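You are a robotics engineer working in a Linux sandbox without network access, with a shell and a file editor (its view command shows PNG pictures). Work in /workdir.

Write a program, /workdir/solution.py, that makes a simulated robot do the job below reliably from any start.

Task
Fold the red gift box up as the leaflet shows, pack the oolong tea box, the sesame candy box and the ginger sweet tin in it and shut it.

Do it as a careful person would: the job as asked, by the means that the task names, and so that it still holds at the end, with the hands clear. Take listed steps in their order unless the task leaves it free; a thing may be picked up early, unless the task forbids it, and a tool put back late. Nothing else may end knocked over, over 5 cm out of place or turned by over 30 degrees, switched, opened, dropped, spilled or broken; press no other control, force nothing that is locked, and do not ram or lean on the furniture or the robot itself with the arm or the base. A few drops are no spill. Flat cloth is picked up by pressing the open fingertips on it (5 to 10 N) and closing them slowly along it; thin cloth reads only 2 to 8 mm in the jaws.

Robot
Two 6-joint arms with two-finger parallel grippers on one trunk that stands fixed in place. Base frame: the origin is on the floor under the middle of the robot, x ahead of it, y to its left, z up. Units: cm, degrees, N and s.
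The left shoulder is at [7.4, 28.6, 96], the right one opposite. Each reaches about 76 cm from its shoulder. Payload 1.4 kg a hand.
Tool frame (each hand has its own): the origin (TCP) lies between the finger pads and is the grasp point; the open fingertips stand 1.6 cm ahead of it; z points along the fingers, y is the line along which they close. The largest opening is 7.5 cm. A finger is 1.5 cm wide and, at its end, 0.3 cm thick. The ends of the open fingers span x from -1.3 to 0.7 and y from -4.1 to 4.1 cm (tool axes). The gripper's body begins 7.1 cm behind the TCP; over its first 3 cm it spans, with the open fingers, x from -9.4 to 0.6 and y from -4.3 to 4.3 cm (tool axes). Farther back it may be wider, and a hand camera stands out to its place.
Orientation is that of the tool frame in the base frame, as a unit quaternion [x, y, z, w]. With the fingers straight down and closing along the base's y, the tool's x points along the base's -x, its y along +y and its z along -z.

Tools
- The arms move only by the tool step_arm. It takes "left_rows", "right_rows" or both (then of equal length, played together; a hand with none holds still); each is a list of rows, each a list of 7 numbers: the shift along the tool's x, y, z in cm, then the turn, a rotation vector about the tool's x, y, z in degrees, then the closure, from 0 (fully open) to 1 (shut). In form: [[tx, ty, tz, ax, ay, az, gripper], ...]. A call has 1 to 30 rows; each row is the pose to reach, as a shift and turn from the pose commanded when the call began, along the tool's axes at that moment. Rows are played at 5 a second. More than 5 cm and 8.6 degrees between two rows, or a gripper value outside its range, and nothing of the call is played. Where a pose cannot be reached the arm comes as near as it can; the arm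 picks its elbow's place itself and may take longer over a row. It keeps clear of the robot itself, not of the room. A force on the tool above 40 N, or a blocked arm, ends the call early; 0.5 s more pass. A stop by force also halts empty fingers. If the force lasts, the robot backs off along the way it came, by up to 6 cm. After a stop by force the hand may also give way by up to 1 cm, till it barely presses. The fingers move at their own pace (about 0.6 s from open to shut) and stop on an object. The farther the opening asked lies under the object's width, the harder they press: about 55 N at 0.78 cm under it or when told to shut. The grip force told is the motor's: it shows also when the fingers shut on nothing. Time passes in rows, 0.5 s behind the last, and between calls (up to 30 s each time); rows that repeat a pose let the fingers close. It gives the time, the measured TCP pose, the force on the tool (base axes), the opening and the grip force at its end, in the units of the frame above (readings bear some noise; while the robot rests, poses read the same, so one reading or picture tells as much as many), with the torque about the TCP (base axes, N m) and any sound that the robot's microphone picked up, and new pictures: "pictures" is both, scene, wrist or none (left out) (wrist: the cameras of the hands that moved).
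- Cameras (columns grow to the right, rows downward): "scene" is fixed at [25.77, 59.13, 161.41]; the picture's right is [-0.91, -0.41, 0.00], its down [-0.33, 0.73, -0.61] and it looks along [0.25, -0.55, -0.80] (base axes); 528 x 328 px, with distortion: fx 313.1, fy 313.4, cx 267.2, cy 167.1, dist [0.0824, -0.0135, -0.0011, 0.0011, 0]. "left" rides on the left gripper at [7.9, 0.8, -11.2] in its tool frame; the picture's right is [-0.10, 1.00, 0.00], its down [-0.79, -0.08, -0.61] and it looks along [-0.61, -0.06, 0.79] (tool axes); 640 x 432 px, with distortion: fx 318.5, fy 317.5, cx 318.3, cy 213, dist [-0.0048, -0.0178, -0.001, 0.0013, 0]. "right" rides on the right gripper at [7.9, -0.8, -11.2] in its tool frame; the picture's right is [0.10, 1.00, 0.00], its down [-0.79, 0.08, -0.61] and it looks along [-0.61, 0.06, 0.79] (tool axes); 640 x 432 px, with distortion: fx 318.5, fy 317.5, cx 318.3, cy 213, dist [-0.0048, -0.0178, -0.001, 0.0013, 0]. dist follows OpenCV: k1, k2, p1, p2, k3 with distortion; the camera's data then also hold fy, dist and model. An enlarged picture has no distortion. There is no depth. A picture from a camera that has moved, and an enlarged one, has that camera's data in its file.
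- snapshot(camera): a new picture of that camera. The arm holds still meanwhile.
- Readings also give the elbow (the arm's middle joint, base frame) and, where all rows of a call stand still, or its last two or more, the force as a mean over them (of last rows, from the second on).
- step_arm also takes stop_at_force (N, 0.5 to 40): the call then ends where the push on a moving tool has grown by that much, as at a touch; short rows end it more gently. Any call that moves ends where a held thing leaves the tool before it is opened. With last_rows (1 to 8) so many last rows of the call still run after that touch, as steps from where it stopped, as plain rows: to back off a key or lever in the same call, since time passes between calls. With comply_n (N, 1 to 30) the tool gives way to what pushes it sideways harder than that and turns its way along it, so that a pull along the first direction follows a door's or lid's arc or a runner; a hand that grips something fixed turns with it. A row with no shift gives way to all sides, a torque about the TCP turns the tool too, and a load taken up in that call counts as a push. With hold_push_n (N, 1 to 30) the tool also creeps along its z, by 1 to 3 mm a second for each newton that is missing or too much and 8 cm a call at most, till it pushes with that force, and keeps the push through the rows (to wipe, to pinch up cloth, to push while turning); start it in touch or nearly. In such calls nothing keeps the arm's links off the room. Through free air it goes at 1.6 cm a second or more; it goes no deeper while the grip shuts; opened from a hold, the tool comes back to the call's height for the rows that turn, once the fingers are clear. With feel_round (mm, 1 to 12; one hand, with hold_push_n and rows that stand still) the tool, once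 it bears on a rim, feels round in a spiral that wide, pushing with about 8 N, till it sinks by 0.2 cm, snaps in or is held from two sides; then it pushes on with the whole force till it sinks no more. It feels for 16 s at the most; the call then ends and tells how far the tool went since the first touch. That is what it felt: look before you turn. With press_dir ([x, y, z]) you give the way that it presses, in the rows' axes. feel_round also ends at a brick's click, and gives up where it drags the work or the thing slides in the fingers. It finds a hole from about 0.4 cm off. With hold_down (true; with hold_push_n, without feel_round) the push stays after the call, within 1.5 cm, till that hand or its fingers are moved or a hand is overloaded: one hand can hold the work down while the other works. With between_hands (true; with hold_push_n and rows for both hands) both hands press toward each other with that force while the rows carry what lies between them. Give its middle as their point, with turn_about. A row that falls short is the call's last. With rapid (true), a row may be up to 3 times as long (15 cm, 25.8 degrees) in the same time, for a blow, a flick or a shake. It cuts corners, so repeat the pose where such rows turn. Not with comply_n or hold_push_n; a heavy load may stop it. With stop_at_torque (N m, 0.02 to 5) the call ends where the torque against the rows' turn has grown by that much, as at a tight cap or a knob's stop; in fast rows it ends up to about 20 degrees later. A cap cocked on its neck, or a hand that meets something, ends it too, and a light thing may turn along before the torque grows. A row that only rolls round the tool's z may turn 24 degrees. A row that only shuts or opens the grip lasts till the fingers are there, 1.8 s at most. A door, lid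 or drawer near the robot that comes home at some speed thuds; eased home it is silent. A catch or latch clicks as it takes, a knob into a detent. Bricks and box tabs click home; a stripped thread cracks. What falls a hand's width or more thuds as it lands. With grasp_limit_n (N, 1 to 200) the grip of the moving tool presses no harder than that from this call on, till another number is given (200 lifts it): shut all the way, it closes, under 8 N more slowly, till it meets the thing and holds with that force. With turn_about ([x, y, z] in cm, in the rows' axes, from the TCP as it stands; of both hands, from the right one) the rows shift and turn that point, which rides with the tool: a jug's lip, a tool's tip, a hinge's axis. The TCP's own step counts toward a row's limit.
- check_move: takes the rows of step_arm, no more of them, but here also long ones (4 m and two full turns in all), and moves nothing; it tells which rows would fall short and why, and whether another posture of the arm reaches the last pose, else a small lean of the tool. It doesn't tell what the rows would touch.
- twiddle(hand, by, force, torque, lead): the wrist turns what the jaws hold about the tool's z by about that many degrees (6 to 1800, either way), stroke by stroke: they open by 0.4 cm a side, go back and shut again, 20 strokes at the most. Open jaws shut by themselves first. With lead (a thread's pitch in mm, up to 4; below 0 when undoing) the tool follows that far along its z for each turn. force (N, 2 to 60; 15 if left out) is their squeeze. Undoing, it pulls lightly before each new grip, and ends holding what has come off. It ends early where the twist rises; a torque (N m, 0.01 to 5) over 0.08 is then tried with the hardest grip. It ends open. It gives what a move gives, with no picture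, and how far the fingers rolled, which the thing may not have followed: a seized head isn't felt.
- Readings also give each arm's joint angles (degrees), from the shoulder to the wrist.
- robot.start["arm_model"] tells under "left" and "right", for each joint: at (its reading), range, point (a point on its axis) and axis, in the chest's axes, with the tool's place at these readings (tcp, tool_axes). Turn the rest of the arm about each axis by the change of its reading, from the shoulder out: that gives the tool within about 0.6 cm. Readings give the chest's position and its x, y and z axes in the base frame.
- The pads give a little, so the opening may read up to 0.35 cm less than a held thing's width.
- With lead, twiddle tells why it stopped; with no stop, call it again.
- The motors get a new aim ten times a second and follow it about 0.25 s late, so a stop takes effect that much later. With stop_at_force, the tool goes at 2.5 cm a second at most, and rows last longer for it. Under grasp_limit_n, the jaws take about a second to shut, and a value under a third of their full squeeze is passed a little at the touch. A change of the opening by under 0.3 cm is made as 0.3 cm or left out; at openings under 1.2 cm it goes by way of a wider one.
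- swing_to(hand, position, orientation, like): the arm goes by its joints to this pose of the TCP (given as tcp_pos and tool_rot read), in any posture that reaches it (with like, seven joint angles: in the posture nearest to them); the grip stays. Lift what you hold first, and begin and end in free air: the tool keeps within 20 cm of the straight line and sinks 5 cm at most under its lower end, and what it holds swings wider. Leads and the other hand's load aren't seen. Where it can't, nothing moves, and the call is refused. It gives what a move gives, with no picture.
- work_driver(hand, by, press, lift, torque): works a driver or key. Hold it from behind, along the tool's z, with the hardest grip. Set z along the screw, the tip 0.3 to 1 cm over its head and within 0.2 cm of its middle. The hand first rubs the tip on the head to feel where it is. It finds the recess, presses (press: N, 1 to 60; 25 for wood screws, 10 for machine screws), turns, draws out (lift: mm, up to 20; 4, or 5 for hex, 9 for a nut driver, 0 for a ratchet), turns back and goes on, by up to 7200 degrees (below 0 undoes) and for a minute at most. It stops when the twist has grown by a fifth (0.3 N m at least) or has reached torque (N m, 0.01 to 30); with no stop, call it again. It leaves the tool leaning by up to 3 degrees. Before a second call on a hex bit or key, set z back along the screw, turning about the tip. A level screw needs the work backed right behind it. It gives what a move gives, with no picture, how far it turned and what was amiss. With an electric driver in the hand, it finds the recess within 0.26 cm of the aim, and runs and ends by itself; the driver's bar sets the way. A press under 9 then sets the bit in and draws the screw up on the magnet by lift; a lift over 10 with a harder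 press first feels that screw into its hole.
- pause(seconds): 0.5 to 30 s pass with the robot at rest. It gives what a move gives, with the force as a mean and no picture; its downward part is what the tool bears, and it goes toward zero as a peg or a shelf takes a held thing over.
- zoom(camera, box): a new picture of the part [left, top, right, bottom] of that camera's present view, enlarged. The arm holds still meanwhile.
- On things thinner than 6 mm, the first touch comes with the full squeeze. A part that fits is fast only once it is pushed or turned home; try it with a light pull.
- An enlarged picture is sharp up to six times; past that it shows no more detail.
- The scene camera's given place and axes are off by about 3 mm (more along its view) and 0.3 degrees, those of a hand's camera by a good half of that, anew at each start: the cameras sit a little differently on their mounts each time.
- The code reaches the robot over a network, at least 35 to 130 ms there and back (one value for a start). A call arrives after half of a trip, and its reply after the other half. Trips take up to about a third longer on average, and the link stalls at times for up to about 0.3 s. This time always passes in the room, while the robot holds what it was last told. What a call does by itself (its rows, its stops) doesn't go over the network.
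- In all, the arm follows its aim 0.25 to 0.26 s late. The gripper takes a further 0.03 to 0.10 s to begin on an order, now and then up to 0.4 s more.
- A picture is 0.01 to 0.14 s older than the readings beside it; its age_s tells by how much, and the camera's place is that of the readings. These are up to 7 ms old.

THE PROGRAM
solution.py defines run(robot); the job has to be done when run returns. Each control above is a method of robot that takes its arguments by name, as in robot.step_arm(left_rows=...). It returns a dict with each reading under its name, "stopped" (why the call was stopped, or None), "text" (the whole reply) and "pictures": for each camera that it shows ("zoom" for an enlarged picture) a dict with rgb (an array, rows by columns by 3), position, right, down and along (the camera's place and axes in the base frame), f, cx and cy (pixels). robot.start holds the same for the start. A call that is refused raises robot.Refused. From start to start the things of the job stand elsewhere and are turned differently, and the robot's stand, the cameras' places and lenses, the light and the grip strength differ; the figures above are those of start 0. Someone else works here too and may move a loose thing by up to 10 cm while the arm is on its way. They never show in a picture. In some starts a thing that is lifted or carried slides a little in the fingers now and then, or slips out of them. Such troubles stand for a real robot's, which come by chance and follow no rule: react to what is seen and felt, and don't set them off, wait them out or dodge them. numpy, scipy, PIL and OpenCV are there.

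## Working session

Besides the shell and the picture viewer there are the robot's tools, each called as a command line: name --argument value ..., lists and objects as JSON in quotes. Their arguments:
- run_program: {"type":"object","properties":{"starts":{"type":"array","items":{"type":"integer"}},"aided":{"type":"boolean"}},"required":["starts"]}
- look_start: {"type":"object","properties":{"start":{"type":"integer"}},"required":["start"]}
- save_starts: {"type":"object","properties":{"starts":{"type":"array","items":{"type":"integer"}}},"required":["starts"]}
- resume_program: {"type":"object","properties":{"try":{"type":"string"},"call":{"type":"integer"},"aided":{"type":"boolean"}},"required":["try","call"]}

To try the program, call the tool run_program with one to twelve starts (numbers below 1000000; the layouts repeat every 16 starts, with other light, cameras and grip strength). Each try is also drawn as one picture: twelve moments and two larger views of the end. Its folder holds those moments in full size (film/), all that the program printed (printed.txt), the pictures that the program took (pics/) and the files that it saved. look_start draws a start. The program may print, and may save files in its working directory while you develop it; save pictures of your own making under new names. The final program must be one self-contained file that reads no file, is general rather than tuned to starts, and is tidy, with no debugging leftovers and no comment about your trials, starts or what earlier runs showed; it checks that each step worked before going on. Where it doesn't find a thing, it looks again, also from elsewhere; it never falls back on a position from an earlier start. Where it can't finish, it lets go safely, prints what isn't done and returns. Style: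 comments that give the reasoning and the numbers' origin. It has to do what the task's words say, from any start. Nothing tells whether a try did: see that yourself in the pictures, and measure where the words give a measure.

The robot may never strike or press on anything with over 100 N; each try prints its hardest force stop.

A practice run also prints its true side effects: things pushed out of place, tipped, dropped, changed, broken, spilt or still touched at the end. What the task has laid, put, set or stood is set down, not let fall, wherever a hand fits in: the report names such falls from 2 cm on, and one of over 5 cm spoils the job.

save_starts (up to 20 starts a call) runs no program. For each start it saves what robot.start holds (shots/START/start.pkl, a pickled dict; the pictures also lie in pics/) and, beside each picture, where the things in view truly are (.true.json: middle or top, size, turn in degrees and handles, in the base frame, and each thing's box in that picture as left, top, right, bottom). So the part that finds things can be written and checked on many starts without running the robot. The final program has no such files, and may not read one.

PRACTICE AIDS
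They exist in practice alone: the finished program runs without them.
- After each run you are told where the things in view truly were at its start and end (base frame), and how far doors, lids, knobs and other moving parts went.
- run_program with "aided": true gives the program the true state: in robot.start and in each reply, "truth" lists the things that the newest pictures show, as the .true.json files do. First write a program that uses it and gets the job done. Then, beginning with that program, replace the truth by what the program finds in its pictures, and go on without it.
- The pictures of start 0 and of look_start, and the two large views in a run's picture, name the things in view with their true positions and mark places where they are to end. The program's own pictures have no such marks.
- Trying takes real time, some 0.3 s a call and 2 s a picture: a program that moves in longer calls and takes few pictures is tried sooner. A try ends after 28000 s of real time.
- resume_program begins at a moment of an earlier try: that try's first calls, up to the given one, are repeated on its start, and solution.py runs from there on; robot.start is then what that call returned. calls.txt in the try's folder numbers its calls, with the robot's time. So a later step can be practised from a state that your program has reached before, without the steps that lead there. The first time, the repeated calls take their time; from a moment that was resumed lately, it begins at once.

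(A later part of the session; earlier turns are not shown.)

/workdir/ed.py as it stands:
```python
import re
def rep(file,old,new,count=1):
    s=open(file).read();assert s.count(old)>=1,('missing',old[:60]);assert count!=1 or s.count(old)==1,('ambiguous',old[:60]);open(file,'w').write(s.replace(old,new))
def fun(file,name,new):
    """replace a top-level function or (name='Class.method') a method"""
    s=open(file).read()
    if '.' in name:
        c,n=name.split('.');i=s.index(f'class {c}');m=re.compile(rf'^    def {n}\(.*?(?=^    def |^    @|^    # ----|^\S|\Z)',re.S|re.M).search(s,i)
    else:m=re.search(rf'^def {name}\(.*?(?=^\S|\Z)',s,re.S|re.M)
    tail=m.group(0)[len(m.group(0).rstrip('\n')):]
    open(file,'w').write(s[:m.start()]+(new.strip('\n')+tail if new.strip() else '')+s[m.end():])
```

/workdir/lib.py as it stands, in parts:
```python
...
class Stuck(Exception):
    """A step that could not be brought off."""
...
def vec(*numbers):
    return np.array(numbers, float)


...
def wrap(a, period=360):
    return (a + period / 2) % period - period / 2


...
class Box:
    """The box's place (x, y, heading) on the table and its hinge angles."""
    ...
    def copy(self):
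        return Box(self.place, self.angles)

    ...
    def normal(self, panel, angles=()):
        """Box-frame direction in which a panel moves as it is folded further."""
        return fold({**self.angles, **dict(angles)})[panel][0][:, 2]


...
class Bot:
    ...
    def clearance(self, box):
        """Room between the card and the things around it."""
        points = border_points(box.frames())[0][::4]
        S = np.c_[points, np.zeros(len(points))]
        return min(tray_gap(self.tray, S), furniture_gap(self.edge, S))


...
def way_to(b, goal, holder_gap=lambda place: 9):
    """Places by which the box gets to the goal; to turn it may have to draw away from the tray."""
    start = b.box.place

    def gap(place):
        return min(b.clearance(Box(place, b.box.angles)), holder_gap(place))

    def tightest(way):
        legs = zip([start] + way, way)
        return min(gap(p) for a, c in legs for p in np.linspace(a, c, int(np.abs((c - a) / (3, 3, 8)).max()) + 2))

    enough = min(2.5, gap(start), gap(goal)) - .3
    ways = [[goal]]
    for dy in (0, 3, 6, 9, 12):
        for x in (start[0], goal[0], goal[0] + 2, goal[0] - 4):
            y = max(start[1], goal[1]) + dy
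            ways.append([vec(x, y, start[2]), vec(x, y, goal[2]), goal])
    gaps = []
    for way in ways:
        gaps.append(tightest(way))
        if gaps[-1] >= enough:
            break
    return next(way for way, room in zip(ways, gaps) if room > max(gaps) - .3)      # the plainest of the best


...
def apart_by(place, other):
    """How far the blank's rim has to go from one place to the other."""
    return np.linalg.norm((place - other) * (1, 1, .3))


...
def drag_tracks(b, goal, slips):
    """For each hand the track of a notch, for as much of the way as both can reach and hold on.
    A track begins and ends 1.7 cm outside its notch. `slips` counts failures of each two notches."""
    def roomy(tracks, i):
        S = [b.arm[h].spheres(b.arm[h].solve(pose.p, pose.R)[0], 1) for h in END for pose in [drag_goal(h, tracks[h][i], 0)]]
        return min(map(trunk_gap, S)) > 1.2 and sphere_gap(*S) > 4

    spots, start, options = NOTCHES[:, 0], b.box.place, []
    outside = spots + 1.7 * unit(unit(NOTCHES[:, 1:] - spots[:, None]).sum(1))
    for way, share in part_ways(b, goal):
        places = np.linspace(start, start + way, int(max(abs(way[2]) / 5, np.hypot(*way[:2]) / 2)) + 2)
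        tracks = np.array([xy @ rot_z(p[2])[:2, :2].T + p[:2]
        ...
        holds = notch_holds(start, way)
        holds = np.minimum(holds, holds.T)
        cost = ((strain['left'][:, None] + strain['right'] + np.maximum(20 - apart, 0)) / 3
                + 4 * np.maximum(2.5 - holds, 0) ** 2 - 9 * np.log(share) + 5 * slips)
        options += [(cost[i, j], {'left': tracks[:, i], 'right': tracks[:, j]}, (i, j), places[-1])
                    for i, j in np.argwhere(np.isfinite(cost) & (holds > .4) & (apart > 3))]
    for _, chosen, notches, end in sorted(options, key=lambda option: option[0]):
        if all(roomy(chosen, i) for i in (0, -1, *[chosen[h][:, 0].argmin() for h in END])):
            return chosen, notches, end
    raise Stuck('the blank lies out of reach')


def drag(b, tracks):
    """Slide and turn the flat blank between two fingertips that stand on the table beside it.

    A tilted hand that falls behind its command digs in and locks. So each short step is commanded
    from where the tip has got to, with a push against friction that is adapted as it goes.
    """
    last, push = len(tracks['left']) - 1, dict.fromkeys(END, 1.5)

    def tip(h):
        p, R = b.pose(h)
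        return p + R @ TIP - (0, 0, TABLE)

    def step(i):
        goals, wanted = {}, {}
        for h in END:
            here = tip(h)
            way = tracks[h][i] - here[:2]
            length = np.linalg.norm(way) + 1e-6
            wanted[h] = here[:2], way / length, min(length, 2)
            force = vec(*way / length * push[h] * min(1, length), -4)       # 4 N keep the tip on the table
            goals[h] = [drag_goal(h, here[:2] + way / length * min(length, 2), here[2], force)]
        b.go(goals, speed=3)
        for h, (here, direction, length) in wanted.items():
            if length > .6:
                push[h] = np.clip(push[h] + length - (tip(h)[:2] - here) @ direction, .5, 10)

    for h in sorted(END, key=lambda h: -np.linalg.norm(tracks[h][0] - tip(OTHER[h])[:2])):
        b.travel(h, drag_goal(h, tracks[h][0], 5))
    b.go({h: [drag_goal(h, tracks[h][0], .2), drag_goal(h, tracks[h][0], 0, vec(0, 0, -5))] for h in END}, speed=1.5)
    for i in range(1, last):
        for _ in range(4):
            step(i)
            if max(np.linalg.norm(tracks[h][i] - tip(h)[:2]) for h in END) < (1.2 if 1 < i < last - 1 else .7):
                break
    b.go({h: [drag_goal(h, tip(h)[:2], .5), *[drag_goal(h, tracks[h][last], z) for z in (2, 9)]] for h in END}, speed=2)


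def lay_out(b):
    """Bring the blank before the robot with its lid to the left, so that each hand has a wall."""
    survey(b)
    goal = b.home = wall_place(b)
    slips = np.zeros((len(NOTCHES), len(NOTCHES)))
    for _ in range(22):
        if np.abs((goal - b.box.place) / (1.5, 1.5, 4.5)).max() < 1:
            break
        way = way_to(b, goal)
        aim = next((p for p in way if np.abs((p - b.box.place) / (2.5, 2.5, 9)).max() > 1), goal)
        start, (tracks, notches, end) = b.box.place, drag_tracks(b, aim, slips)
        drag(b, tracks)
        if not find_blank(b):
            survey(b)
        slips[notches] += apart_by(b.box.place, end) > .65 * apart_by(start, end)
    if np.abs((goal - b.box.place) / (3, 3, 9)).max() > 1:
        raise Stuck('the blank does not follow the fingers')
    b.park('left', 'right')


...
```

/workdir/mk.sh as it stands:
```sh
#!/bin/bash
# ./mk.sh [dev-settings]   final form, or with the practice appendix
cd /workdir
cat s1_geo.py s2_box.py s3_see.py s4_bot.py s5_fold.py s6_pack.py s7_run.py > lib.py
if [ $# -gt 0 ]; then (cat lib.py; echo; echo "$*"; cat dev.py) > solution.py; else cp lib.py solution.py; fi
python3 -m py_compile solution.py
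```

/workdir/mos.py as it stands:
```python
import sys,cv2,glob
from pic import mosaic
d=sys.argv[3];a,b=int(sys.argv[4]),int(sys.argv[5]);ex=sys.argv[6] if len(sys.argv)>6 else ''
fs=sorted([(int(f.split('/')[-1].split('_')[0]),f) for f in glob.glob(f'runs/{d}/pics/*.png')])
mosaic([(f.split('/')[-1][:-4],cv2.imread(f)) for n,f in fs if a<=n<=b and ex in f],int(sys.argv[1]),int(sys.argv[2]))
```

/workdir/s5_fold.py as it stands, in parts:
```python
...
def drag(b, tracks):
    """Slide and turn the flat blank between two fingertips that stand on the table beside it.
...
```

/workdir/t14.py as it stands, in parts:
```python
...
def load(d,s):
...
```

```bash
cd /workdir && cat > t42.py <<'E'
from t14 import *
import lib,time,copy
b=load('runs/099_start193',1)
slips=np.zeros((9,9));goal=b.home
def roll(st):
    b.box=Box(vec(*st))
    for k in range(9):
        if np.abs((goal - b.box.place) / (1.5, 1.5, 4.5)).max() < 1: return k
        way = way_to(b, goal)
        aim = next((p for p in way if np.abs((p - b.box.place) / (2.5, 2.5, 9)).max() > 1), goal)
        try: tr,n,end=drag_tracks(b,aim,slips)
        except Stuck as e: return -k-1
        b.box=Box(end)
    return 99
t=time.time()
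for a in map(int,sys.argv[1:]):
    print('turn',a)
    for y in (26,23,20):
        print('  y',y,[roll((x,y,a)) for x in (28,30,32,34,36)],flush=True)
print(time.time()-t)
E
export OMP_NUM_THREADS=1; (timeout 200 python3 t42.py -100 -90 -80 > o1.txt &  timeout 200 python3 t42.py -70 -60 -50 > o2.txt; wait); cat o1.txt o2.txt; python3 mos.py 3 500 100_start225 0 95 zoom; head -20 s1_geo.py
```

```text
turn -100
  y 26 [-2, -2, -2, -2, -1]
  y 23 [-2, 4, -2, 4, 4]
  y 20 [4, 5, -3, 5, 5]
turn -90
  y 26 [-2, -2, -1, -1, 3]
  y 23 [-2, 4, -2, 4, 3]
  y 20 [4, 4, 5, 4, 3]
turn -80
  y 26 [4, -1, 3, 3, 3]
  y 23 [-2, 4, 3, 3, 3]
  y 20 [4, 4, 3, 3, 3]
14.57385778427124
turn -70
  y 26 [-1, 2, 2, 2, 3]
  y 23 [-1, 3, 3, 3, 3]
  y 20 [4, 3, 4, 4, 4]
turn -60
  y 26 [2, 2, 2, 2, 2]
  y 23 [2, 2, 2, 3, 3]
  y 20 [3, 3, 3, 3, 3]
turn -50
  y 26 [2, 2, 2, 2, 2]
  y 23 [2, 2, 2, 2, 2]
  y 20 [3, 3, 3, 3, 3]
11.218528747558594
"""Fold a flat roll-end gift box, pack three things in it and shut it.

Box frame: the origin is the middle of the box's floor on the table, X runs along the box's length
(to the right, seen from the front wall), Y toward the lid and Z up. A hinge reads 0 when flat and
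90 when folded as in the finished box. Lengths are in cm, angles in degrees and forces in N.

Creased card springs back: a crease held at an angle a for half a minute keeps about two thirds of
(a - 15), so every panel that has to stand by itself is folded to about 150.
"""
import contextlib
import itertools
import re

import cv2
import numpy as np
from scipy.optimize import least_squares
from scipy.spatial.transform import Rotation

TABLE = 74.0                            # height of the table top
END = {'left': -1, 'right': 1}          # sign of X at the end of the box that a hand works on
```

View /workdir/v.png

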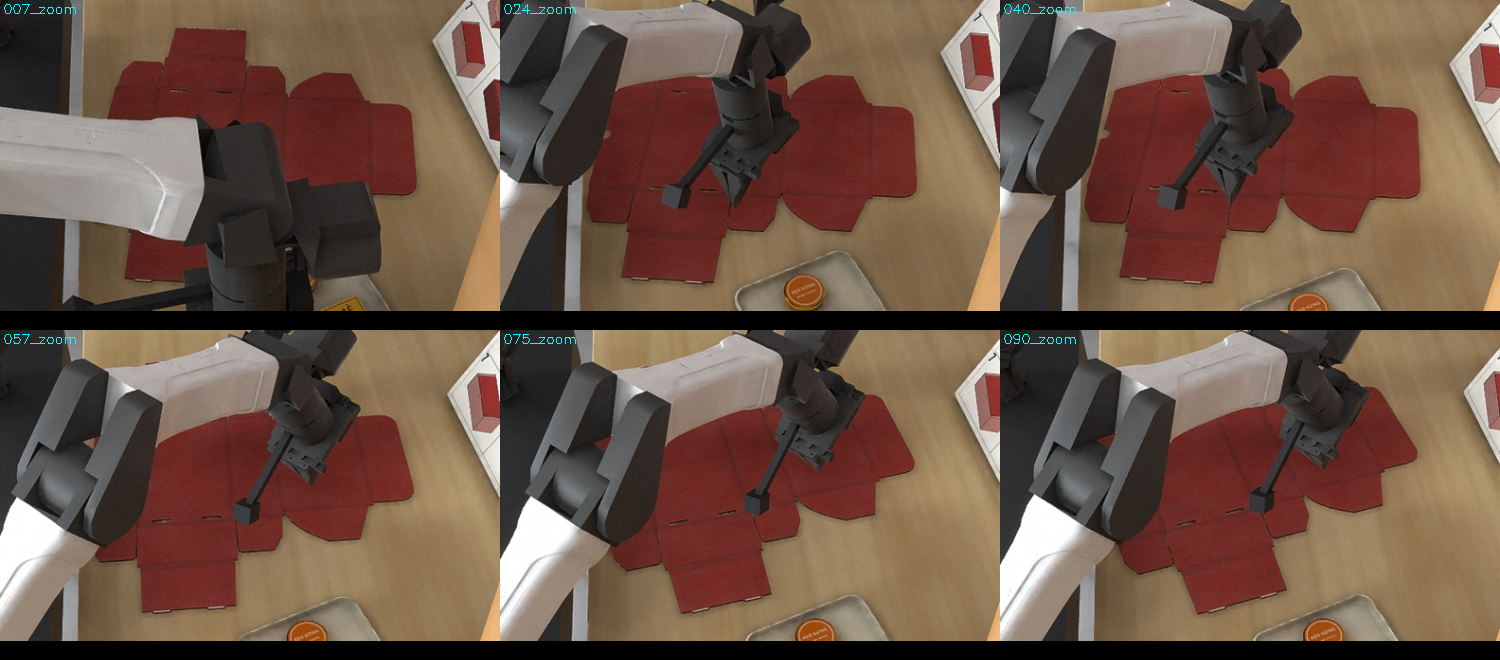

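```bash
cd /workdir && mkdir -p old/s100 && cp s[1-7]_*.py old/s100/ && python3 - <<'E'
from ed import *
rep('s1_geo.py','import contextlib\n','import contextlib\nimport copy\n')
rep('s5_fold.py','''    A track begins and ends 1.7 cm outside its notch. `slips` counts failures of each two notches."""''',
'''    A track begins and ends 1.7 cm outside its notch. `slips` counts failures of each two notches.
    Gives the tracks, the notches and where the blank will lie; None if no two notches are in reach."""''')
rep('s5_fold.py','''            return chosen, notches, end
    raise Stuck('the blank lies out of reach')
''','''            return chosen, notches, end
    return None


def laid_out(place, goal, slack=1):
    return np.abs((goal - place) / (1.5, 1.5, 4.5)).max() < slack


def next_drag(b, goal, slips):
    """The drag toward the next place on the way to the goal."""
    way = way_to(b, goal)
    aim = next((p for p in way if np.abs((p - b.box.place) / (2.5, 2.5, 9)).max() > 1), goal)
    return drag_tracks(b, aim, slips)


def detour(b, goal, slips):
    """Where the hands reach no notches to go on with: the short drag aside after which the fewest
    drags are left, also if the blank follows only two thirds of it."""
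    def drags_left(place):
        ahead = copy.copy(b)
        for count in range(8):
            if laid_out(place, goal):
                return count
            ahead.box = Box(place)
            found = next_drag(ahead, goal, slips)
            if found is None:
                break
            place = found[2]
        return 12

    def cost(found):
        _, notches, end = found
        return drags_left(end) + drags_left((start + 2 * end) / 3) + 3 * slips[notches]

    start, enough = b.box.place, min(2, b.clearance(b.box))
    aims = [start + step for step in itertools.product((4, 0), (-4, 0, 4), (0, 15, -15)) if any(step)]
    options = [drag_tracks(b, aim, slips) for aim in aims if b.clearance(Box(aim)) > enough]
    options = [found for found in options if found and apart_by(start, found[2]) > 1.5]
    if not options:
        raise Stuck('the blank lies out of reach')
    return min(options, key=cost)
''')
rep('s5_fold.py','''        if np.abs((goal - b.box.place) / (1.5, 1.5, 4.5)).max() < 1:
            break
        way = way_to(b, goal)
        aim = next((p for p in way if np.abs((p - b.box.place) / (2.5, 2.5, 9)).max() > 1), goal)
        start, (tracks, notches, end) = b.box.place, drag_tracks(b, aim, slips)
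''','''        start = b.box.place
        if laid_out(start, goal):
            break
        tracks, notches, end = next_drag(b, goal, slips) or detour(b, goal, slips)
''')
rep('s5_fold.py','''    if np.abs((goal - b.box.place) / (3, 3, 9)).max() > 1:
        raise Stuck('the blank does not''','''    if not laid_out(b.box.place, goal, 2):
        raise Stuck('the blank does not''')
E
./mk.sh; python3 show.py lay_out; cat > t43.py <<'E'
from t14 import *
import lib,time,json
D={}
for d in sorted(glob.glob('runs/09[569]_start*')):
    if glob.glob(d+'/step1.pkl'):D[int(d.split('start')[1])%16]=d
rng=np.random.default_rng(int(sys.argv[1]));N=int(sys.argv[2])
for L in map(int,sys.argv[3:]):
    b=load(D[L],1);goal=b.home
    T={t['name']:t for t in json.load(open(f'shots/{L}/pics/000_scene.true.json'))['things']}['red gift box']
    out=[];t0=time.time()
    for k in range(N):
        b.box=Box(vec(*T['centre'][:2],wrap(T['yaw']+60)-60));slips=np.zeros((9,9));det=0;res=None
        for n in range(22):
            start=b.box.place
            if laid_out(start,goal):res=n;break
            f=next_drag(b,goal,slips)
            if f is None:
                det+=1
                try:f=detour(b,goal,slips)
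                except Stuck:res='STUCK%s'%start;break
            _,notches,end=f
            far=apart_by(start,goal)>6
            b.box=Box(start+rng.uniform(.6,1)*(end-start)+(rng.normal(0,1,3)*(.8,.8,1.5)-(.4,0,0))*(1 if far else .4))
            slips[notches]+=apart_by(b.box.place,end)>.65*apart_by(start,end)
        out.append(f'{res}'+'d'*det)
    print(L,' '.join(out),'%.0f s'%(time.time()-t0),flush=True)
E
export OMP_NUM_THREADS=1; (timeout 230 python3 t43.py 1 40 1 > o1.txt 2>&1 &  timeout 230 python3 t43.py 2 10 14 4 10 8 6 2 13 0 3 9 11 12 15 > o2.txt 2>&1; wait); cat o1.txt o2.txt
```

```text
def lay_out(b):
    """Bring the blank before the robot with its lid to the left, so that each hand has a wall."""
    survey(b)
    goal = b.home = wall_place(b)
    slips = np.zeros((len(NOTCHES), len(NOTCHES)))
    for _ in range(22):
        start = b.box.place
        if laid_out(start, goal):
            break
        tracks, notches, end = next_drag(b, goal, slips) or detour(b, goal, slips)
        drag(b, tracks)
        if not find_blank(b):
            survey(b)
        slips[notches] += apart_by(b.box.place, end) > .65 * apart_by(start, end)
    if not laid_out(b.box.place, goal, 2):
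        raise Stuck('the blank does not follow the fingers')
    b.park('left', 'right')

1 7 5 8 10 10d 10d 8 7 8 8d 9 7d 9 10d 10d 8 7d 7d 8 15dddd 9d STUCK[ 26.3  24.1 -67. ]ddd 7 9 9ddd 7 9dd 8d 11dd 9 8d 8d 7 8 8 7d 7 7 11d 7 205 s
14 5 5 5 4 5 5 4 5 4 5 4 s
4 4 4 5 4 4 5 4 4 4 3 4 s
10 3 3 4 4 4 3 3 4 3 4 4 s
8 4 5 3 4 5 4 4 3 3 3 4 s
6 3 4 3 3 3 3 3 4 2 4 3 s
2 3 3 3 3 3 4 3 3 3 3 3 s
13 3 4 3 4 4 3 4 4 4 3 3 s
0 2 1 1 2 2 1 1 1 1 1 1 s
3 2 2 2 2 2 2 2 2 2 2 2 s
9 6 6 4 5 5 4 5 5 4 5 6 s
11 3 3 3 4 4 3 4 3 4 4 4 s
12 4 3 4 4 5 4 4 3 5 4 4 s
15 1 1 1 1 1 1 1 1 1 1 1 s
```

```bash
cd /workdir && cat > t44.py <<'E'
from t14 import *
b=load('runs/099_start193',1)
slips=np.zeros((9,9));goal=b.home
for st in [(26.3,24.1,-67),(30,24,-75),(28,26,-70),(30.7,22.8,-79)]:
  b.box=Box(vec(*st));print(st,'next',(next_drag(b,goal,slips) or [0,0,None])[2])
  try:print('  detour',detour(b,goal,slips)[1:])
  except Stuck:print('  stuck')
  if st[0]<27:
   for d in itertools.product((8,4,0,-3),(-8,-4,0,4),(0,15,-15,-30)):
    if any(d):
      f=drag_tracks(b,b.box.place+d,slips)
      if f:print('   ',d,'clear %.1f'%b.clearance(Box(b.box.place+d)),[int(i) for i in f[1]],f[2])
E
OMP_NUM_THREADS=1 python3 t44.py; sed -i 's/runs\/09\[569\]_start/runs\/09[14569]_start/' t43.py; OMP_NUM_THREADS=1 timeout 100 python3 t43.py 3 10 5 7 2>&1 | tail -3
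```

```text
(26.3, 24.1, -67) next None
  stuck
(30, 24, -75) next None
  detour ((np.int64(5), np.int64(1)), array([ 30.,  20., -75.]))
(28, 26, -70) next None
  detour ((np.int64(5), np.int64(1)), array([ 25. ,  26. , -80.5]))
(30.7, 22.8, -79) next None
  detour ((np.int64(6), np.int64(2)), array([ 32.7,  22.8, -79. ]))
5 5 4 3 4 4 4 4 3 4 4 3 s
7 6 7 7 7 6 7 8 8 6 8 11 s
```

```bash
cd /workdir && python3 - <<'E'
from ed import *
rep('s5_fold.py','''    drags are left, also if the blank follows only two thirds of it."""''','''    drags are left, also if the blank follows only two thirds of it. Nearer to the robot ever fewer
    notches are in reach, so that way counts against a drag."""''')
rep('s5_fold.py','''        return drags_left(end) + drags_left((start + 2 * end) / 3) + 3 * slips[notches]
''','''        return drags_left(end) + drags_left((start + 2 * end) / 3) + 3 * slips[notches] + 4 * max(start[0] - end[0], 0)
''')
rep('s5_fold.py','''itertools.product((4, 0), (-4, 0, 4), (0, 15, -15))''','''itertools.product((4, 0), (-4, 0, 4, -8), (0, 15, -15))''')
E
./mk.sh; export OMP_NUM_THREADS=1; python3 t44.py; (timeout 260 python3 t43.py 1 36 1 > o1.txt 2>&1 &  timeout 260 python3 t43.py 5 36 1 > o2.txt 2>&1; wait); cat o1.txt o2.txt
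```

```text
(26.3, 24.1, -67) next None
  stuck
(30, 24, -75) next None
  detour ((np.int64(5), np.int64(1)), array([ 30.,  20., -75.]))
(28, 26, -70) next None
  detour ((np.int64(5), np.int64(1)), array([ 25. ,  26. , -80.5]))
(30.7, 22.8, -79) next None
  detour ((np.int64(6), np.int64(2)), array([ 32.7,  22.8, -79. ]))
1 7 5 8 10 10d 10d 8 7 8 8d 9 7d 9 10d 10d 8 7d 7d 8 15dddd 9d 11dd 13d 9dd 7 9dd 8d 11dd 9 8d 8d 7 8 8 7d 7 192 s
1 7 9 9d 7d 10dd 7 6 9 6 11 9 7 12dd 11dd 8 10 6 7 14ddd 9 8 8d 8 7d 8 10 8 6 8 8d 7 7 6 6 6 8 139 s
```

```bash
cd /workdir && ./mk.sh && cp solution.py old/solution_101.py && diff old/solution_100.py solution.py | grep -c '^[<>]'; grep -n -E "\bcopy\b *=|def detour|def next_drag|def laid_out" solution.py; OMP_NUM_THREADS=1 timeout 100 python3 dry.py 1 2>&1 | cut -c1-200 | tail -4
```

```text
55
1313:def laid_out(place, goal, slack=1):
1317:def next_drag(b, goal, slips):
1324:def detour(b, goal, slips):
1 calls 587 pics 170 t 1235 cpu 33 drags 7 [44. 16. -3.] [ 42.5  26.  -89. ] [ 42.8  12.  -89. ] [  40.   13. -122.] [ 42.5  12.  -91. ] [ 42.5  12.  -91. ] [ 40.  11. -91.] [(198, 20, 10, 20), (198, 
    drag:1381lr trunk-0.3; set_backstop:1733r tray-0.6; bend_lid_back:1777r tray-0.0; __init__:1416l trunk-0.2; __init__:1417l trunk-0.2; carry:1450l trunk-0.1; release:1476r trunk-0.1; __init__:1416r
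```

run_program --starts '[225,231,232,233,234,235,236,241,242,243,257]' --aided false

```text
start 225: the program ran to its end; ended at 1612 s after 1035 calls; force stops 0; side effects: none; picture: runs/101_start225/film.png
truly, at the start (base frame, cm): red gift box middle [33.3, 17.7, 74.1], turned -101.0 degrees; oolong tea box middle [49.1, -23.4, 75.5], turned 18.0 degrees; red gift box inside top [33.7, 17.6, 74.3], turned -101.0 degrees; sesame candy box middle [46.8, -16.1, 75.3], turned 18.0 degrees; ginger sweet tin middle [44.4, -8.7, 75.3], turned 18.0 degrees; red gift box back wall middle [42.9, 15.8, 74.1], turned to -0.0 degrees (shut 90.0, open 0.0); red gift box front wall middle [23.7, 19.6, 74.1], turned to 0.0 degrees (shut 90.0, open 0.0); red gift box left outer wall middle [35.9, 31.2, 74.1], turned to 0.0 degrees (shut 90.0, open 0.0); red gift box left back ear middle [45.2, 28.4, 74.1], turned to 0.0 degrees (shut 90.0, open 0.0); red gift box left front ear middle [26.3, 32.2, 74.1], turned to -0.0 degrees (shut 90.0, open 0.0); red gift box left wall top middle [36.6, 34.8, 74.1], turned to 0.0 degrees (shut 90.0, open 0.0); red gift box right outer wall middle [30.6, 4.2, 74.1], turned to 0.0 degrees (shut 90.0, open 0.0); red gift box right back ear middle [40.3, 3.2, 74.1], turned to 0.0 degrees (shut 90.0, open 0.0); red gift box right front ear middle [21.3, 6.9, 74.1], turned to -0.0 degrees (shut 90.0, open 0.0); red gift box lid middle [52.3, 13.9, 74.1], turned to 0.0 degrees (shut 90.0, open 0.0); red gift box left inner wall middle [37.4, 38.4, 74.1], turned to 0.0 degrees (shut 90.0, open 0.0)
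truly, at the end (base frame, cm): red gift box middle [40.5, 11.3, 74.1], turned -91.0 degrees; red gift box left wall top middle [40.7, 21.3, 81.0], turned to 79.7 degrees (shut 90.0, open 0.0); red gift box left front ear middle [37.1, 21.3, 77.5], turned to 89.6 degrees (shut 90.0, open 0.0); red gift box left outer wall middle [40.7, 21.6, 77.6], turned to 89.7 degrees (shut 90.0, open 0.0); red gift box left inner wall middle [40.7, 20.9, 77.7], turned to 99.6 degrees (shut 90.0, open 0.0); red gift box left lid wing middle [40.8, 20.5, 78.2], turned to 89.6 degrees (shut 90.0, open 0.0); gift tray middle [46.8, -16.1, 74.7], turned 18.0 degrees; red gift box lid middle [40.6, 11.3, 80.7], turned to 91.5 degrees (shut 90.0, open 0.0); red gift box front wall middle [34.1, 11.3, 77.5], turned to 89.4 degrees (shut 90.0, open 0.0); red gift box tuck flap middle [34.4, 11.3, 77.4], turned to 88.1 degrees (shut 90.0, open 0.0); red gift box back wall middle [46.9, 11.2, 77.6], turned to 90.6 degrees (shut 90.0, open 0.0); red gift box right wall top middle [40.4, 1.2, 81.0], turned to 82.8 degrees (shut 90.0, open 0.0); red gift box right front ear middle [36.9, 1.3, 77.5], turned to 89.6 degrees (shut 90.0, open 0.0); red gift box right outer wall middle [40.4, 0.9, 77.6], turned to 89.6 degrees (shut 90.0, open 0.0); red gift box right inner wall middle [40.4, 1.6, 77.7], turned to 96.6 degrees (shut 90.0, open 0.0); red gift box right lid wing middle [40.5, 2.0, 78.2], turned to 89.7 degrees (shut 90.0, open 0.0)
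truly, parts that move: red gift box back wall turns from 90 (shut) to 0 (open) degrees: -0 at the start, -0 to 160 on the way, 90.6 at the end; red gift box front wall turns from 90 (shut) to 0 (open) degrees: 0 at the start, 0 to 142 on the way, 89.4 at the end; red gift box left outer wall turns from 90 (shut) to 0 (open) degrees: 0 at the start, 0 to 90.5 on the way, 89.7 at the end; red gift box left back ear turns from 90 (shut) to 0 (open) degrees: 0 at the start, -70.8 to 158.3 on the way, 89.6 at the end; red gift box left front ear turns from 90 (shut) to 0 (open) degrees: -0 at the start, -14.7 to 146.8 on the way, 89.6 at the end; red gift box left wall top turns from 90 (shut) to 0 (open) degrees: 0 at the start, 0 to 81.3 on the way, 79.7 at the end; red gift box right outer wall turns from 90 (shut) to 0 (open) degrees: 0 at the start, 0 to 90.5 on the way, 89.6 at the end; red gift box right back ear turns from 90 (shut) to 0 (open) degrees: 0 at the start, -70.8 to 152.5 on the way, 89.6 at the end
The box is folded, packed and shut.

start 231: the program ran to its end; ended at 440 s after 329 calls; force stops 1, the hardest at 40 N; side effects: none; picture: runs/101_start231/film.png
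truly, at the start (base frame, cm): red gift box middle [42.9, 9.0, 74.1], turned -133.0 degrees; oolong tea box middle [44.4, -20.3, 75.5], turned 133.0 degrees; red gift box inside top [43.1, 8.8, 74.3], turned -133.0 degrees; sesame candy box middle [38.8, -25.5, 75.3], turned 133.0 degrees; ginger sweet tin middle [33.2, -30.9, 75.3], turned 133.0 degrees; gift tray middle [38.8, -25.5, 74.7], turned 133.0 degrees; red gift box right front ear middle [27.0, 6.2, 74.1], turned to -0.0 degrees (shut 90.0, open 0.0); red gift box right outer wall middle [33.5, -1.0, 74.1], turned to 0.0 degrees (shut 90.0, open 0.0); red gift box right wall top middle [30.9, -3.8, 74.1], turned to 0.0 degrees (shut 90.0, open 0.0); red gift box front wall middle [35.7, 15.7, 74.1], turned to 0.0 degrees (shut 90.0, open 0.0); red gift box right inner wall middle [28.4, -6.4, 74.1], turned to 0.0 degrees (shut 90.0, open 0.0); red gift box right lid wing middle [49.1, -12.9, 74.1], turned to 0.0 degrees (shut 90.0, open 0.0); red gift box right back ear middle [41.1, -7.0, 74.1], turned to 0.0 degrees (shut 90.0, open 0.0); red gift box back wall middle [50.0, 2.3, 74.1], turned to -0.0 degrees (shut 90.0, open 0.0); red gift box left front ear middle [44.6, 25.0, 74.1], turned to -0.0 degrees (shut 90.0, open 0.0); red gift box lid middle [57.1, -4.2, 74.1], turned to 0.0 degrees (shut 90.0, open 0.0)
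truly, at the end (base frame, cm): red gift box middle [48.5, 12.7, 74.1], turned -1.0 degrees; oolong tea box middle [44.4, -20.3, 75.5], turned 133.0 degrees; red gift box inside top [48.6, 13.1, 74.3], turned -1.0 degrees; sesame candy box middle [38.8, -25.5, 75.3], turned 133.0 degrees; ginger sweet tin middle [33.2, -30.9, 75.3], turned 133.0 degrees; gift tray middle [38.8, -25.5, 74.7], turned 133.0 degrees; red gift box left lid wing middle [37.0, 32.3, 74.9], turned to 0.0 degrees (shut 90.0, open 0.0); red gift box tuck flap middle [48.9, 41.3, 76.1], turned to 0.5 degrees (shut 90.0, open 0.0); red gift box left back ear middle [35.8, 22.5, 74.2], turned to 0.0 degrees (shut 90.0, open 0.0); red gift box lid middle [48.8, 32.1, 74.9], turned to 7.0 degrees (shut 90.0, open 0.0); red gift box back wall middle [48.7, 22.5, 74.1], turned to -0.0 degrees (shut 90.0, open 0.0); red gift box left wall top middle [31.1, 12.9, 74.2], turned to 0.1 degrees (shut 90.0, open 0.0); red gift box left outer wall middle [34.8, 12.9, 74.2], turned to 0.0 degrees (shut 90.0, open 0.0); red gift box left inner wall middle [27.4, 13.0, 74.2], turned to 0.0 degrees (shut 90.0, open 0.0); red gift box right lid wing middle [60.5, 32.1, 74.9], turned to 0.2 degrees (shut 90.0, open 0.0); red gift box left front ear middle [35.6, 5.2, 77.2], turned to -4.8 degrees (shut 90.0, open 0.0)
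truly, parts that move: red gift box right front ear turns from 90 (shut) to 0 (open) degrees: -0 at the start, -16.4 to 0.1 on the way, -4.8 at the end; red gift box right outer wall turns from 90 (shut) to 0 (open) degrees: 0 at the start, 0 to 0.6 on the way, 0 at the end; red gift box right wall top turns from 90 (shut) to 0 (open) degrees: 0 at the start, 0 to 0.1 on the way, -0 at the end; red gift box front wall turns from 90 (shut) to 0 (open) degrees: 0 at the start, 0 to 142.4 on the way, 71.6 at the end; red gift box right inner wall turns from 90 (shut) to 0 (open) degrees: 0 at the start, 0 to 0.1 on the way, 0 at the end; red gift box right lid wing turns from 90 (shut) to 0 (open) degrees: 0 at the start, 0 to 0.2 on the way, 0.2 at the end; red gift box right back ear turns from 90 (shut) to 0 (open) degrees: 0 at the start, 0 to 0 on the way, 0 at the end; red gift box back wall turns from 90 (shut) to 0 (open) degrees: -0 at the start, -0 to 13.7 on the way, -0 at the end
Giving up: the lid cannot be lifted. Not done: raise the back wall; fold the ears in on the right; lock the side wall on the right; fold the ears in on the left; lock the side wall on the left; fold the lid's tuck flap; set the box ready for packing; pack the oolong tea box; pack the sesame candy box; pack the ginger sweet tin; set the things clear of the lid's wings; fold the lid's left wing; fold the lid's right wing; shut the lid.

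start 232: the program ran to its end; ended at 1537 s after 966 calls; force stops 0; side effects: none; picture: runs/101_start232/film.png
truly, at the start (base frame, cm): red gift box middle [33.4, 21.9, 74.1], turned -66.0 degrees; oolong tea box middle [46.5, -15.9, 75.5], turned 104.0 degrees; red gift box inside top [33.8, 22.1, 74.3], turned -66.0 degrees; sesame candy box middle [39.2, -17.7, 75.3], turned 104.0 degrees; ginger sweet tin middle [31.6, -19.6, 75.3], turned 104.0 degrees; red gift box front wall middle [24.4, 18.0, 74.1], turned to 0.0 degrees (shut 90.0, open 0.0); red gift box right front ear middle [29.7, 6.2, 74.1], turned to -0.0 degrees (shut 90.0, open 0.0); red gift box right outer wall middle [38.9, 9.3, 74.1], turned to 0.0 degrees (shut 90.0, open 0.0); red gift box right wall top middle [40.4, 5.9, 74.1], turned to 0.0 degrees (shut 90.0, open 0.0); red gift box back wall middle [42.4, 25.9, 74.1], turned to -0.0 degrees (shut 90.0, open 0.0); red gift box left front ear middle [19.4, 29.8, 74.1], turned to -0.0 degrees (shut 90.0, open 0.0); red gift box right back ear middle [47.4, 14.0, 74.1], turned to 0.0 degrees (shut 90.0, open 0.0); red gift box left outer wall middle [27.8, 34.5, 74.1], turned to 0.0 degrees (shut 90.0, open 0.0); red gift box right inner wall middle [41.9, 2.5, 74.1], turned to 0.0 degrees (shut 90.0, open 0.0); red gift box left wall top middle [26.3, 37.9, 74.1], turned to 0.0 degrees (shut 90.0, open 0.0); red gift box left back ear middle [37.1, 37.6, 74.1], turned to 0.0 degrees (shut 90.0, open 0.0)
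truly, at the end (base frame, cm): red gift box middle [39.6, 11.4, 74.1], turned -89.0 degrees; red gift box left wall top middle [39.5, 21.4, 81.0], turned to 88.8 degrees (shut 90.0, open 0.0); red gift box left front ear middle [35.9, 21.3, 77.5], turned to 89.6 degrees (shut 90.0, open 0.0); red gift box left outer wall middle [39.5, 21.7, 77.6], turned to 89.6 degrees (shut 90.0, open 0.0); gift tray middle [39.5, -17.6, 74.7], turned 104.0 degrees; red gift box left inner wall middle [39.5, 21.0, 77.6], turned to 90.6 degrees (shut 90.0, open 0.0); red gift box lid middle [39.7, 11.4, 80.7], turned to 91.5 degrees (shut 90.0, open 0.0); red gift box front wall middle [33.2, 11.3, 77.5], turned to 89.4 degrees (shut 90.0, open 0.0); red gift box tuck flap middle [33.5, 11.3, 77.4], turned to 88.1 degrees (shut 90.0, open 0.0); red gift box right wall top middle [39.8, 1.3, 81.0], turned to 85.7 degrees (shut 90.0, open 0.0); red gift box back wall middle [46.0, 11.5, 77.6], turned to 90.6 degrees (shut 90.0, open 0.0); red gift box right front ear middle [36.3, 1.3, 77.5], turned to 89.6 degrees (shut 90.0, open 0.0); red gift box right outer wall middle [39.8, 1.0, 77.6], turned to 89.6 degrees (shut 90.0, open 0.0); red gift box right inner wall middle [39.8, 1.7, 77.7], turned to 93.7 degrees (shut 90.0, open 0.0); red gift box right lid wing middle [39.9, 2.2, 78.2], turned to 91.6 degrees (shut 90.0, open 0.0)
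truly, parts that move: red gift box front wall turns from 90 (shut) to 0 (open) degrees: 0 at the start, 0 to 142.4 on the way, 89.4 at the end; red gift box right front ear turns from 90 (shut) to 0 (open) degrees: -0 at the start, -16.6 to 155.7 on the way, 89.6 at the end; red gift box right outer wall turns from 90 (shut) to 0 (open) degrees: 0 at the start, 0 to 90.5 on the way, 89.6 at the end; red gift box right wall top turns from 90 (shut) to 0 (open) degrees: 0 at the start, -0.1 to 87.6 on the way, 85.7 at the end; red gift box back wall turns from 90 (shut) to 0 (open) degrees: -0 at the start, -0 to 161.2 on the way, 90.6 at the end; red gift box left front ear turns from 90 (shut) to 0 (open) degrees: -0 at the start, -16.6 to 147.1 on the way, 89.6 at the end; red gift box right back ear turns from 90 (shut) to 0 (open) degrees: 0 at the start, -74.8 to 159.2 on the way, 89.6 at the end; red gift box left outer wall turns from 90 (shut) to 0 (open) degrees: 0 at the start, 0 to 90.4 on the way, 89.6 at the end
The box is folded, packed and shut.

start 233: the program ran to its end; ended at 1431 s after 904 calls; force stops 0; side effects: none; picture: runs/101_start233/film.png
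truly, at the start (base frame, cm): red gift box middle [43.3, 26.1, 74.1], turned -74.0 degrees; oolong tea box middle [45.5, -22.7, 75.5], turned 48.0 degrees; red gift box inside top [43.7, 26.2, 74.3], turned -74.0 degrees; sesame candy box middle [39.8, -17.7, 75.3], turned 48.0 degrees; ginger sweet tin middle [34.0, -12.5, 75.3], turned 48.0 degrees; red gift box front wall middle [33.9, 23.5, 74.1], turned to 0.0 degrees (shut 90.0, open 0.0); red gift box right front ear middle [37.5, 11.1, 74.1], turned to -0.0 degrees (shut 90.0, open 0.0); red gift box right outer wall middle [47.0, 12.9, 74.1], turned to 0.0 degrees (shut 90.0, open 0.0); red gift box right wall top middle [48.0, 9.3, 74.1], turned to 0.0 degrees (shut 90.0, open 0.0); red gift box right inner wall middle [49.0, 5.7, 74.1], turned to 0.0 degrees (shut 90.0, open 0.0); red gift box left front ear middle [30.5, 35.9, 74.1], turned to -0.0 degrees (shut 90.0, open 0.0); red gift box back wall middle [52.7, 28.7, 74.1], turned to -0.0 degrees (shut 90.0, open 0.0); red gift box right back ear middle [56.1, 16.3, 74.1], turned to 0.0 degrees (shut 90.0, open 0.0); red gift box left outer wall middle [39.6, 39.3, 74.1], turned to 0.0 degrees (shut 90.0, open 0.0); red gift box left wall top middle [38.6, 42.9, 74.1], turned to 0.0 degrees (shut 90.0, open 0.0); red gift box left back ear middle [49.1, 41.1, 74.1], turned to 0.0 degrees (shut 90.0, open 0.0)
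truly, at the end (base frame, cm): red gift box middle [40.5, 11.5, 74.1], turned -89.0 degrees; red gift box left wall top middle [40.4, 21.5, 81.0], turned to 89.2 degrees (shut 90.0, open 0.0); red gift box left outer wall middle [40.4, 21.8, 77.6], turned to 89.6 degrees (shut 90.0, open 0.0); gift tray middle [40.4, -17.1, 74.7], turned 46.0 degrees; red gift box left lid wing middle [40.4, 20.7, 78.2], turned to 89.1 degrees (shut 90.0, open 0.0); red gift box lid middle [40.6, 11.5, 80.7], turned to 91.2 degrees (shut 90.0, open 0.0); red gift box front wall middle [34.1, 11.4, 77.5], turned to 89.4 degrees (shut 90.0, open 0.0); red gift box tuck flap middle [34.4, 11.4, 77.4], turned to 88.4 degrees (shut 90.0, open 0.0); red gift box back wall middle [46.9, 11.6, 77.6], turned to 90.9 degrees (shut 90.0, open 0.0); red gift box right wall top middle [40.7, 1.5, 81.0], turned to 89.5 degrees (shut 90.0, open 0.0); red gift box right front ear middle [37.1, 1.4, 77.5], turned to 89.6 degrees (shut 90.0, open 0.0); red gift box right outer wall middle [40.7, 1.1, 77.6], turned to 89.6 degrees (shut 90.0, open 0.0); red gift box right inner wall middle [40.7, 1.8, 77.6], turned to 89.9 degrees (shut 90.0, open 0.0); red gift box right lid wing middle [40.7, 2.3, 78.2], turned to 91.6 degrees (shut 90.0, open 0.0)
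truly, parts that move: red gift box front wall turns from 90 (shut) to 0 (open) degrees: 0 at the start, -0.1 to 142 on the way, 89.4 at the end; red gift box right front ear turns from 90 (shut) to 0 (open) degrees: -0 at the start, -14.6 to 162 on the way, 89.6 at the end; red gift box right outer wall turns from 90 (shut) to 0 (open) degrees: 0 at the start, 0 to 91.7 on the way, 89.6 at the end; red gift box right wall top turns from 90 (shut) to 0 (open) degrees: 0 at the start, -0.1 to 98.9 on the way, 89.5 at the end; red gift box right inner wall turns from 90 (shut) to 0 (open) degrees: 0 at the start, 0 to 111.2 on the way, 89.9 at the end; red gift box left front ear turns from 90 (shut) to 0 (open) degrees: -0 at the start, -14.6 to 147.1 on the way, 89.6 at the end; red gift box back wall turns from 90 (shut) to 0 (open) degrees: -0 at the start, -0 to 154.4 on the way, 90.9 at the end; red gift box right back ear turns from 90 (shut) to 0 (open) degrees: 0 at the start, -52.1 to 157.2 on the way, 89.6 at the end
The box is folded, packed and shut.

start 234: the program ran to its end; ended at 1456 s after 922 calls; force stops 0; side effects: none; picture: runs/101_start234/film.png
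truly, at the start (base frame, cm): red gift box middle [39.4, 20.8, 74.1], turned -57.0 degrees; oolong tea box middle [33.8, -34.1, 75.5], turned 5.0 degrees; red gift box inside top [39.7, 21.0, 74.3], turned -57.0 degrees; sesame candy box middle [33.1, -26.5, 75.3], turned 5.0 degrees; ginger sweet tin middle [32.5, -18.8, 75.3], turned 5.0 degrees; red gift box front wall middle [31.2, 15.5, 74.1], turned to 0.0 degrees (shut 90.0, open 0.0); red gift box right front ear middle [38.3, 4.7, 74.1], turned to -0.0 degrees (shut 90.0, open 0.0); gift tray middle [33.1, -26.5, 74.7], turned 5.0 degrees; red gift box right outer wall middle [46.8, 9.3, 74.1], turned to 0.0 degrees (shut 90.0, open 0.0); red gift box left front ear middle [24.2, 26.3, 74.1], turned to -0.0 degrees (shut 90.0, open 0.0); red gift box right wall top middle [48.9, 6.1, 74.1], turned to 0.0 degrees (shut 90.0, open 0.0); red gift box left outer wall middle [31.9, 32.3, 74.1], turned to 0.0 degrees (shut 90.0, open 0.0); red gift box right inner wall middle [50.9, 3.1, 74.1], turned to 0.0 degrees (shut 90.0, open 0.0); red gift box back wall middle [47.6, 26.1, 74.1], turned to -0.0 degrees (shut 90.0, open 0.0); red gift box right back ear middle [54.5, 15.3, 74.1], turned to 0.0 degrees (shut 90.0, open 0.0); red gift box left wall top middle [29.8, 35.5, 74.1], turned to 0.0 degrees (shut 90.0, open 0.0)
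truly, at the end (base frame, cm): red gift box middle [39.8, 12.0, 74.1], turned -90.0 degrees; gift tray middle [33.5, -27.0, 74.7], turned 4.0 degrees; red gift box left wall top middle [39.8, 22.0, 81.0], turned to 89.2 degrees (shut 90.0, open 0.0); red gift box left outer wall middle [39.8, 22.3, 77.6], turned to 89.6 degrees (shut 90.0, open 0.0); red gift box left lid wing middle [39.9, 21.2, 78.2], turned to 89.1 degrees (shut 90.0, open 0.0); red gift box lid middle [39.8, 12.0, 80.7], turned to 91.3 degrees (shut 90.0, open 0.0); red gift box front wall middle [33.3, 12.0, 77.5], turned to 89.4 degrees (shut 90.0, open 0.0); red gift box tuck flap middle [33.7, 12.0, 77.4], turned to 88.3 degrees (shut 90.0, open 0.0); red gift box back wall middle [46.1, 12.0, 77.6], turned to 90.8 degrees (shut 90.0, open 0.0); red gift box right wall top middle [39.7, 2.0, 81.0], turned to 89.4 degrees (shut 90.0, open 0.0); red gift box right outer wall middle [39.7, 1.6, 77.6], turned to 89.6 degrees (shut 90.0, open 0.0); red gift box right inner wall middle [39.7, 2.4, 77.6], turned to 90.0 degrees (shut 90.0, open 0.0); red gift box right lid wing middle [39.8, 2.9, 78.2], turned to 91.9 degrees (shut 90.0, open 0.0)
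truly, parts that move: red gift box front wall turns from 90 (shut) to 0 (open) degrees: 0 at the start, 0 to 143.7 on the way, 89.4 at the end; red gift box right front ear turns from 90 (shut) to 0 (open) degrees: -0 at the start, -20.1 to 154.3 on the way, 89.6 at the end; red gift box right outer wall turns from 90 (shut) to 0 (open) degrees: 0 at the start, -3.8 to 90.5 on the way, 89.6 at the end; red gift box left front ear turns from 90 (shut) to 0 (open) degrees: -0 at the start, -20.1 to 150.9 on the way, 89.6 at the end; red gift box right wall top turns from 90 (shut) to 0 (open) degrees: 0 at the start, -0.1 to 99.2 on the way, 89.4 at the end; red gift box left outer wall turns from 90 (shut) to 0 (open) degrees: 0 at the start, 0 to 90.4 on the way, 89.6 at the end; red gift box right inner wall turns from 90 (shut) to 0 (open) degrees: 0 at the start, 0 to 109.5 on the way, 90 at the end; red gift box back wall turns from 90 (shut) to 0 (open) degrees: -0 at the start, -0 to 161 on the way, 90.8 at the end
The box is folded, packed and shut.

start 235: the program ran to its end; ended at 1410 s after 897 calls; force stops 0; side effects: none; picture: runs/101_start235/film.png
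truly, at the start (base frame, cm): red gift box middle [44.5, 5.3, 74.1], turned -53.0 degrees; oolong tea box middle [63.7, -29.4, 75.5], turned 87.0 degrees; red gift box inside top [44.8, 5.5, 74.3], turned -53.0 degrees; sesame candy box middle [56.1, -29.0, 75.3], turned 87.0 degrees; ginger sweet tin middle [48.3, -28.6, 75.3], turned 87.0 degrees; red gift box left front ear middle [29.0, 9.9, 74.1], turned to -0.0 degrees (shut 90.0, open 0.0); red gift box front wall middle [36.6, -0.5, 74.1], turned to 0.0 degrees (shut 90.0, open 0.0); red gift box left outer wall middle [36.3, 16.3, 74.1], turned to 0.0 degrees (shut 90.0, open 0.0); red gift box left wall top middle [34.1, 19.3, 74.1], turned to 0.0 degrees (shut 90.0, open 0.0); red gift box left inner wall middle [31.9, 22.3, 74.1], turned to 0.0 degrees (shut 90.0, open 0.0); red gift box left back ear middle [44.6, 21.4, 74.1], turned to 0.0 degrees (shut 90.0, open 0.0); red gift box back wall middle [52.4, 11.1, 74.1], turned to -0.0 degrees (shut 90.0, open 0.0); red gift box right front ear middle [44.4, -10.8, 74.1], turned to -0.0 degrees (shut 90.0, open 0.0); red gift box right outer wall middle [52.7, -5.8, 74.1], turned to 0.0 degrees (shut 90.0, open 0.0); red gift box right wall top middle [54.9, -8.8, 74.1], turned to 0.0 degrees (shut 90.0, open 0.0); red gift box left lid wing middle [53.2, 26.3, 74.1], turned to 0.0 degrees (shut 90.0, open 0.0)
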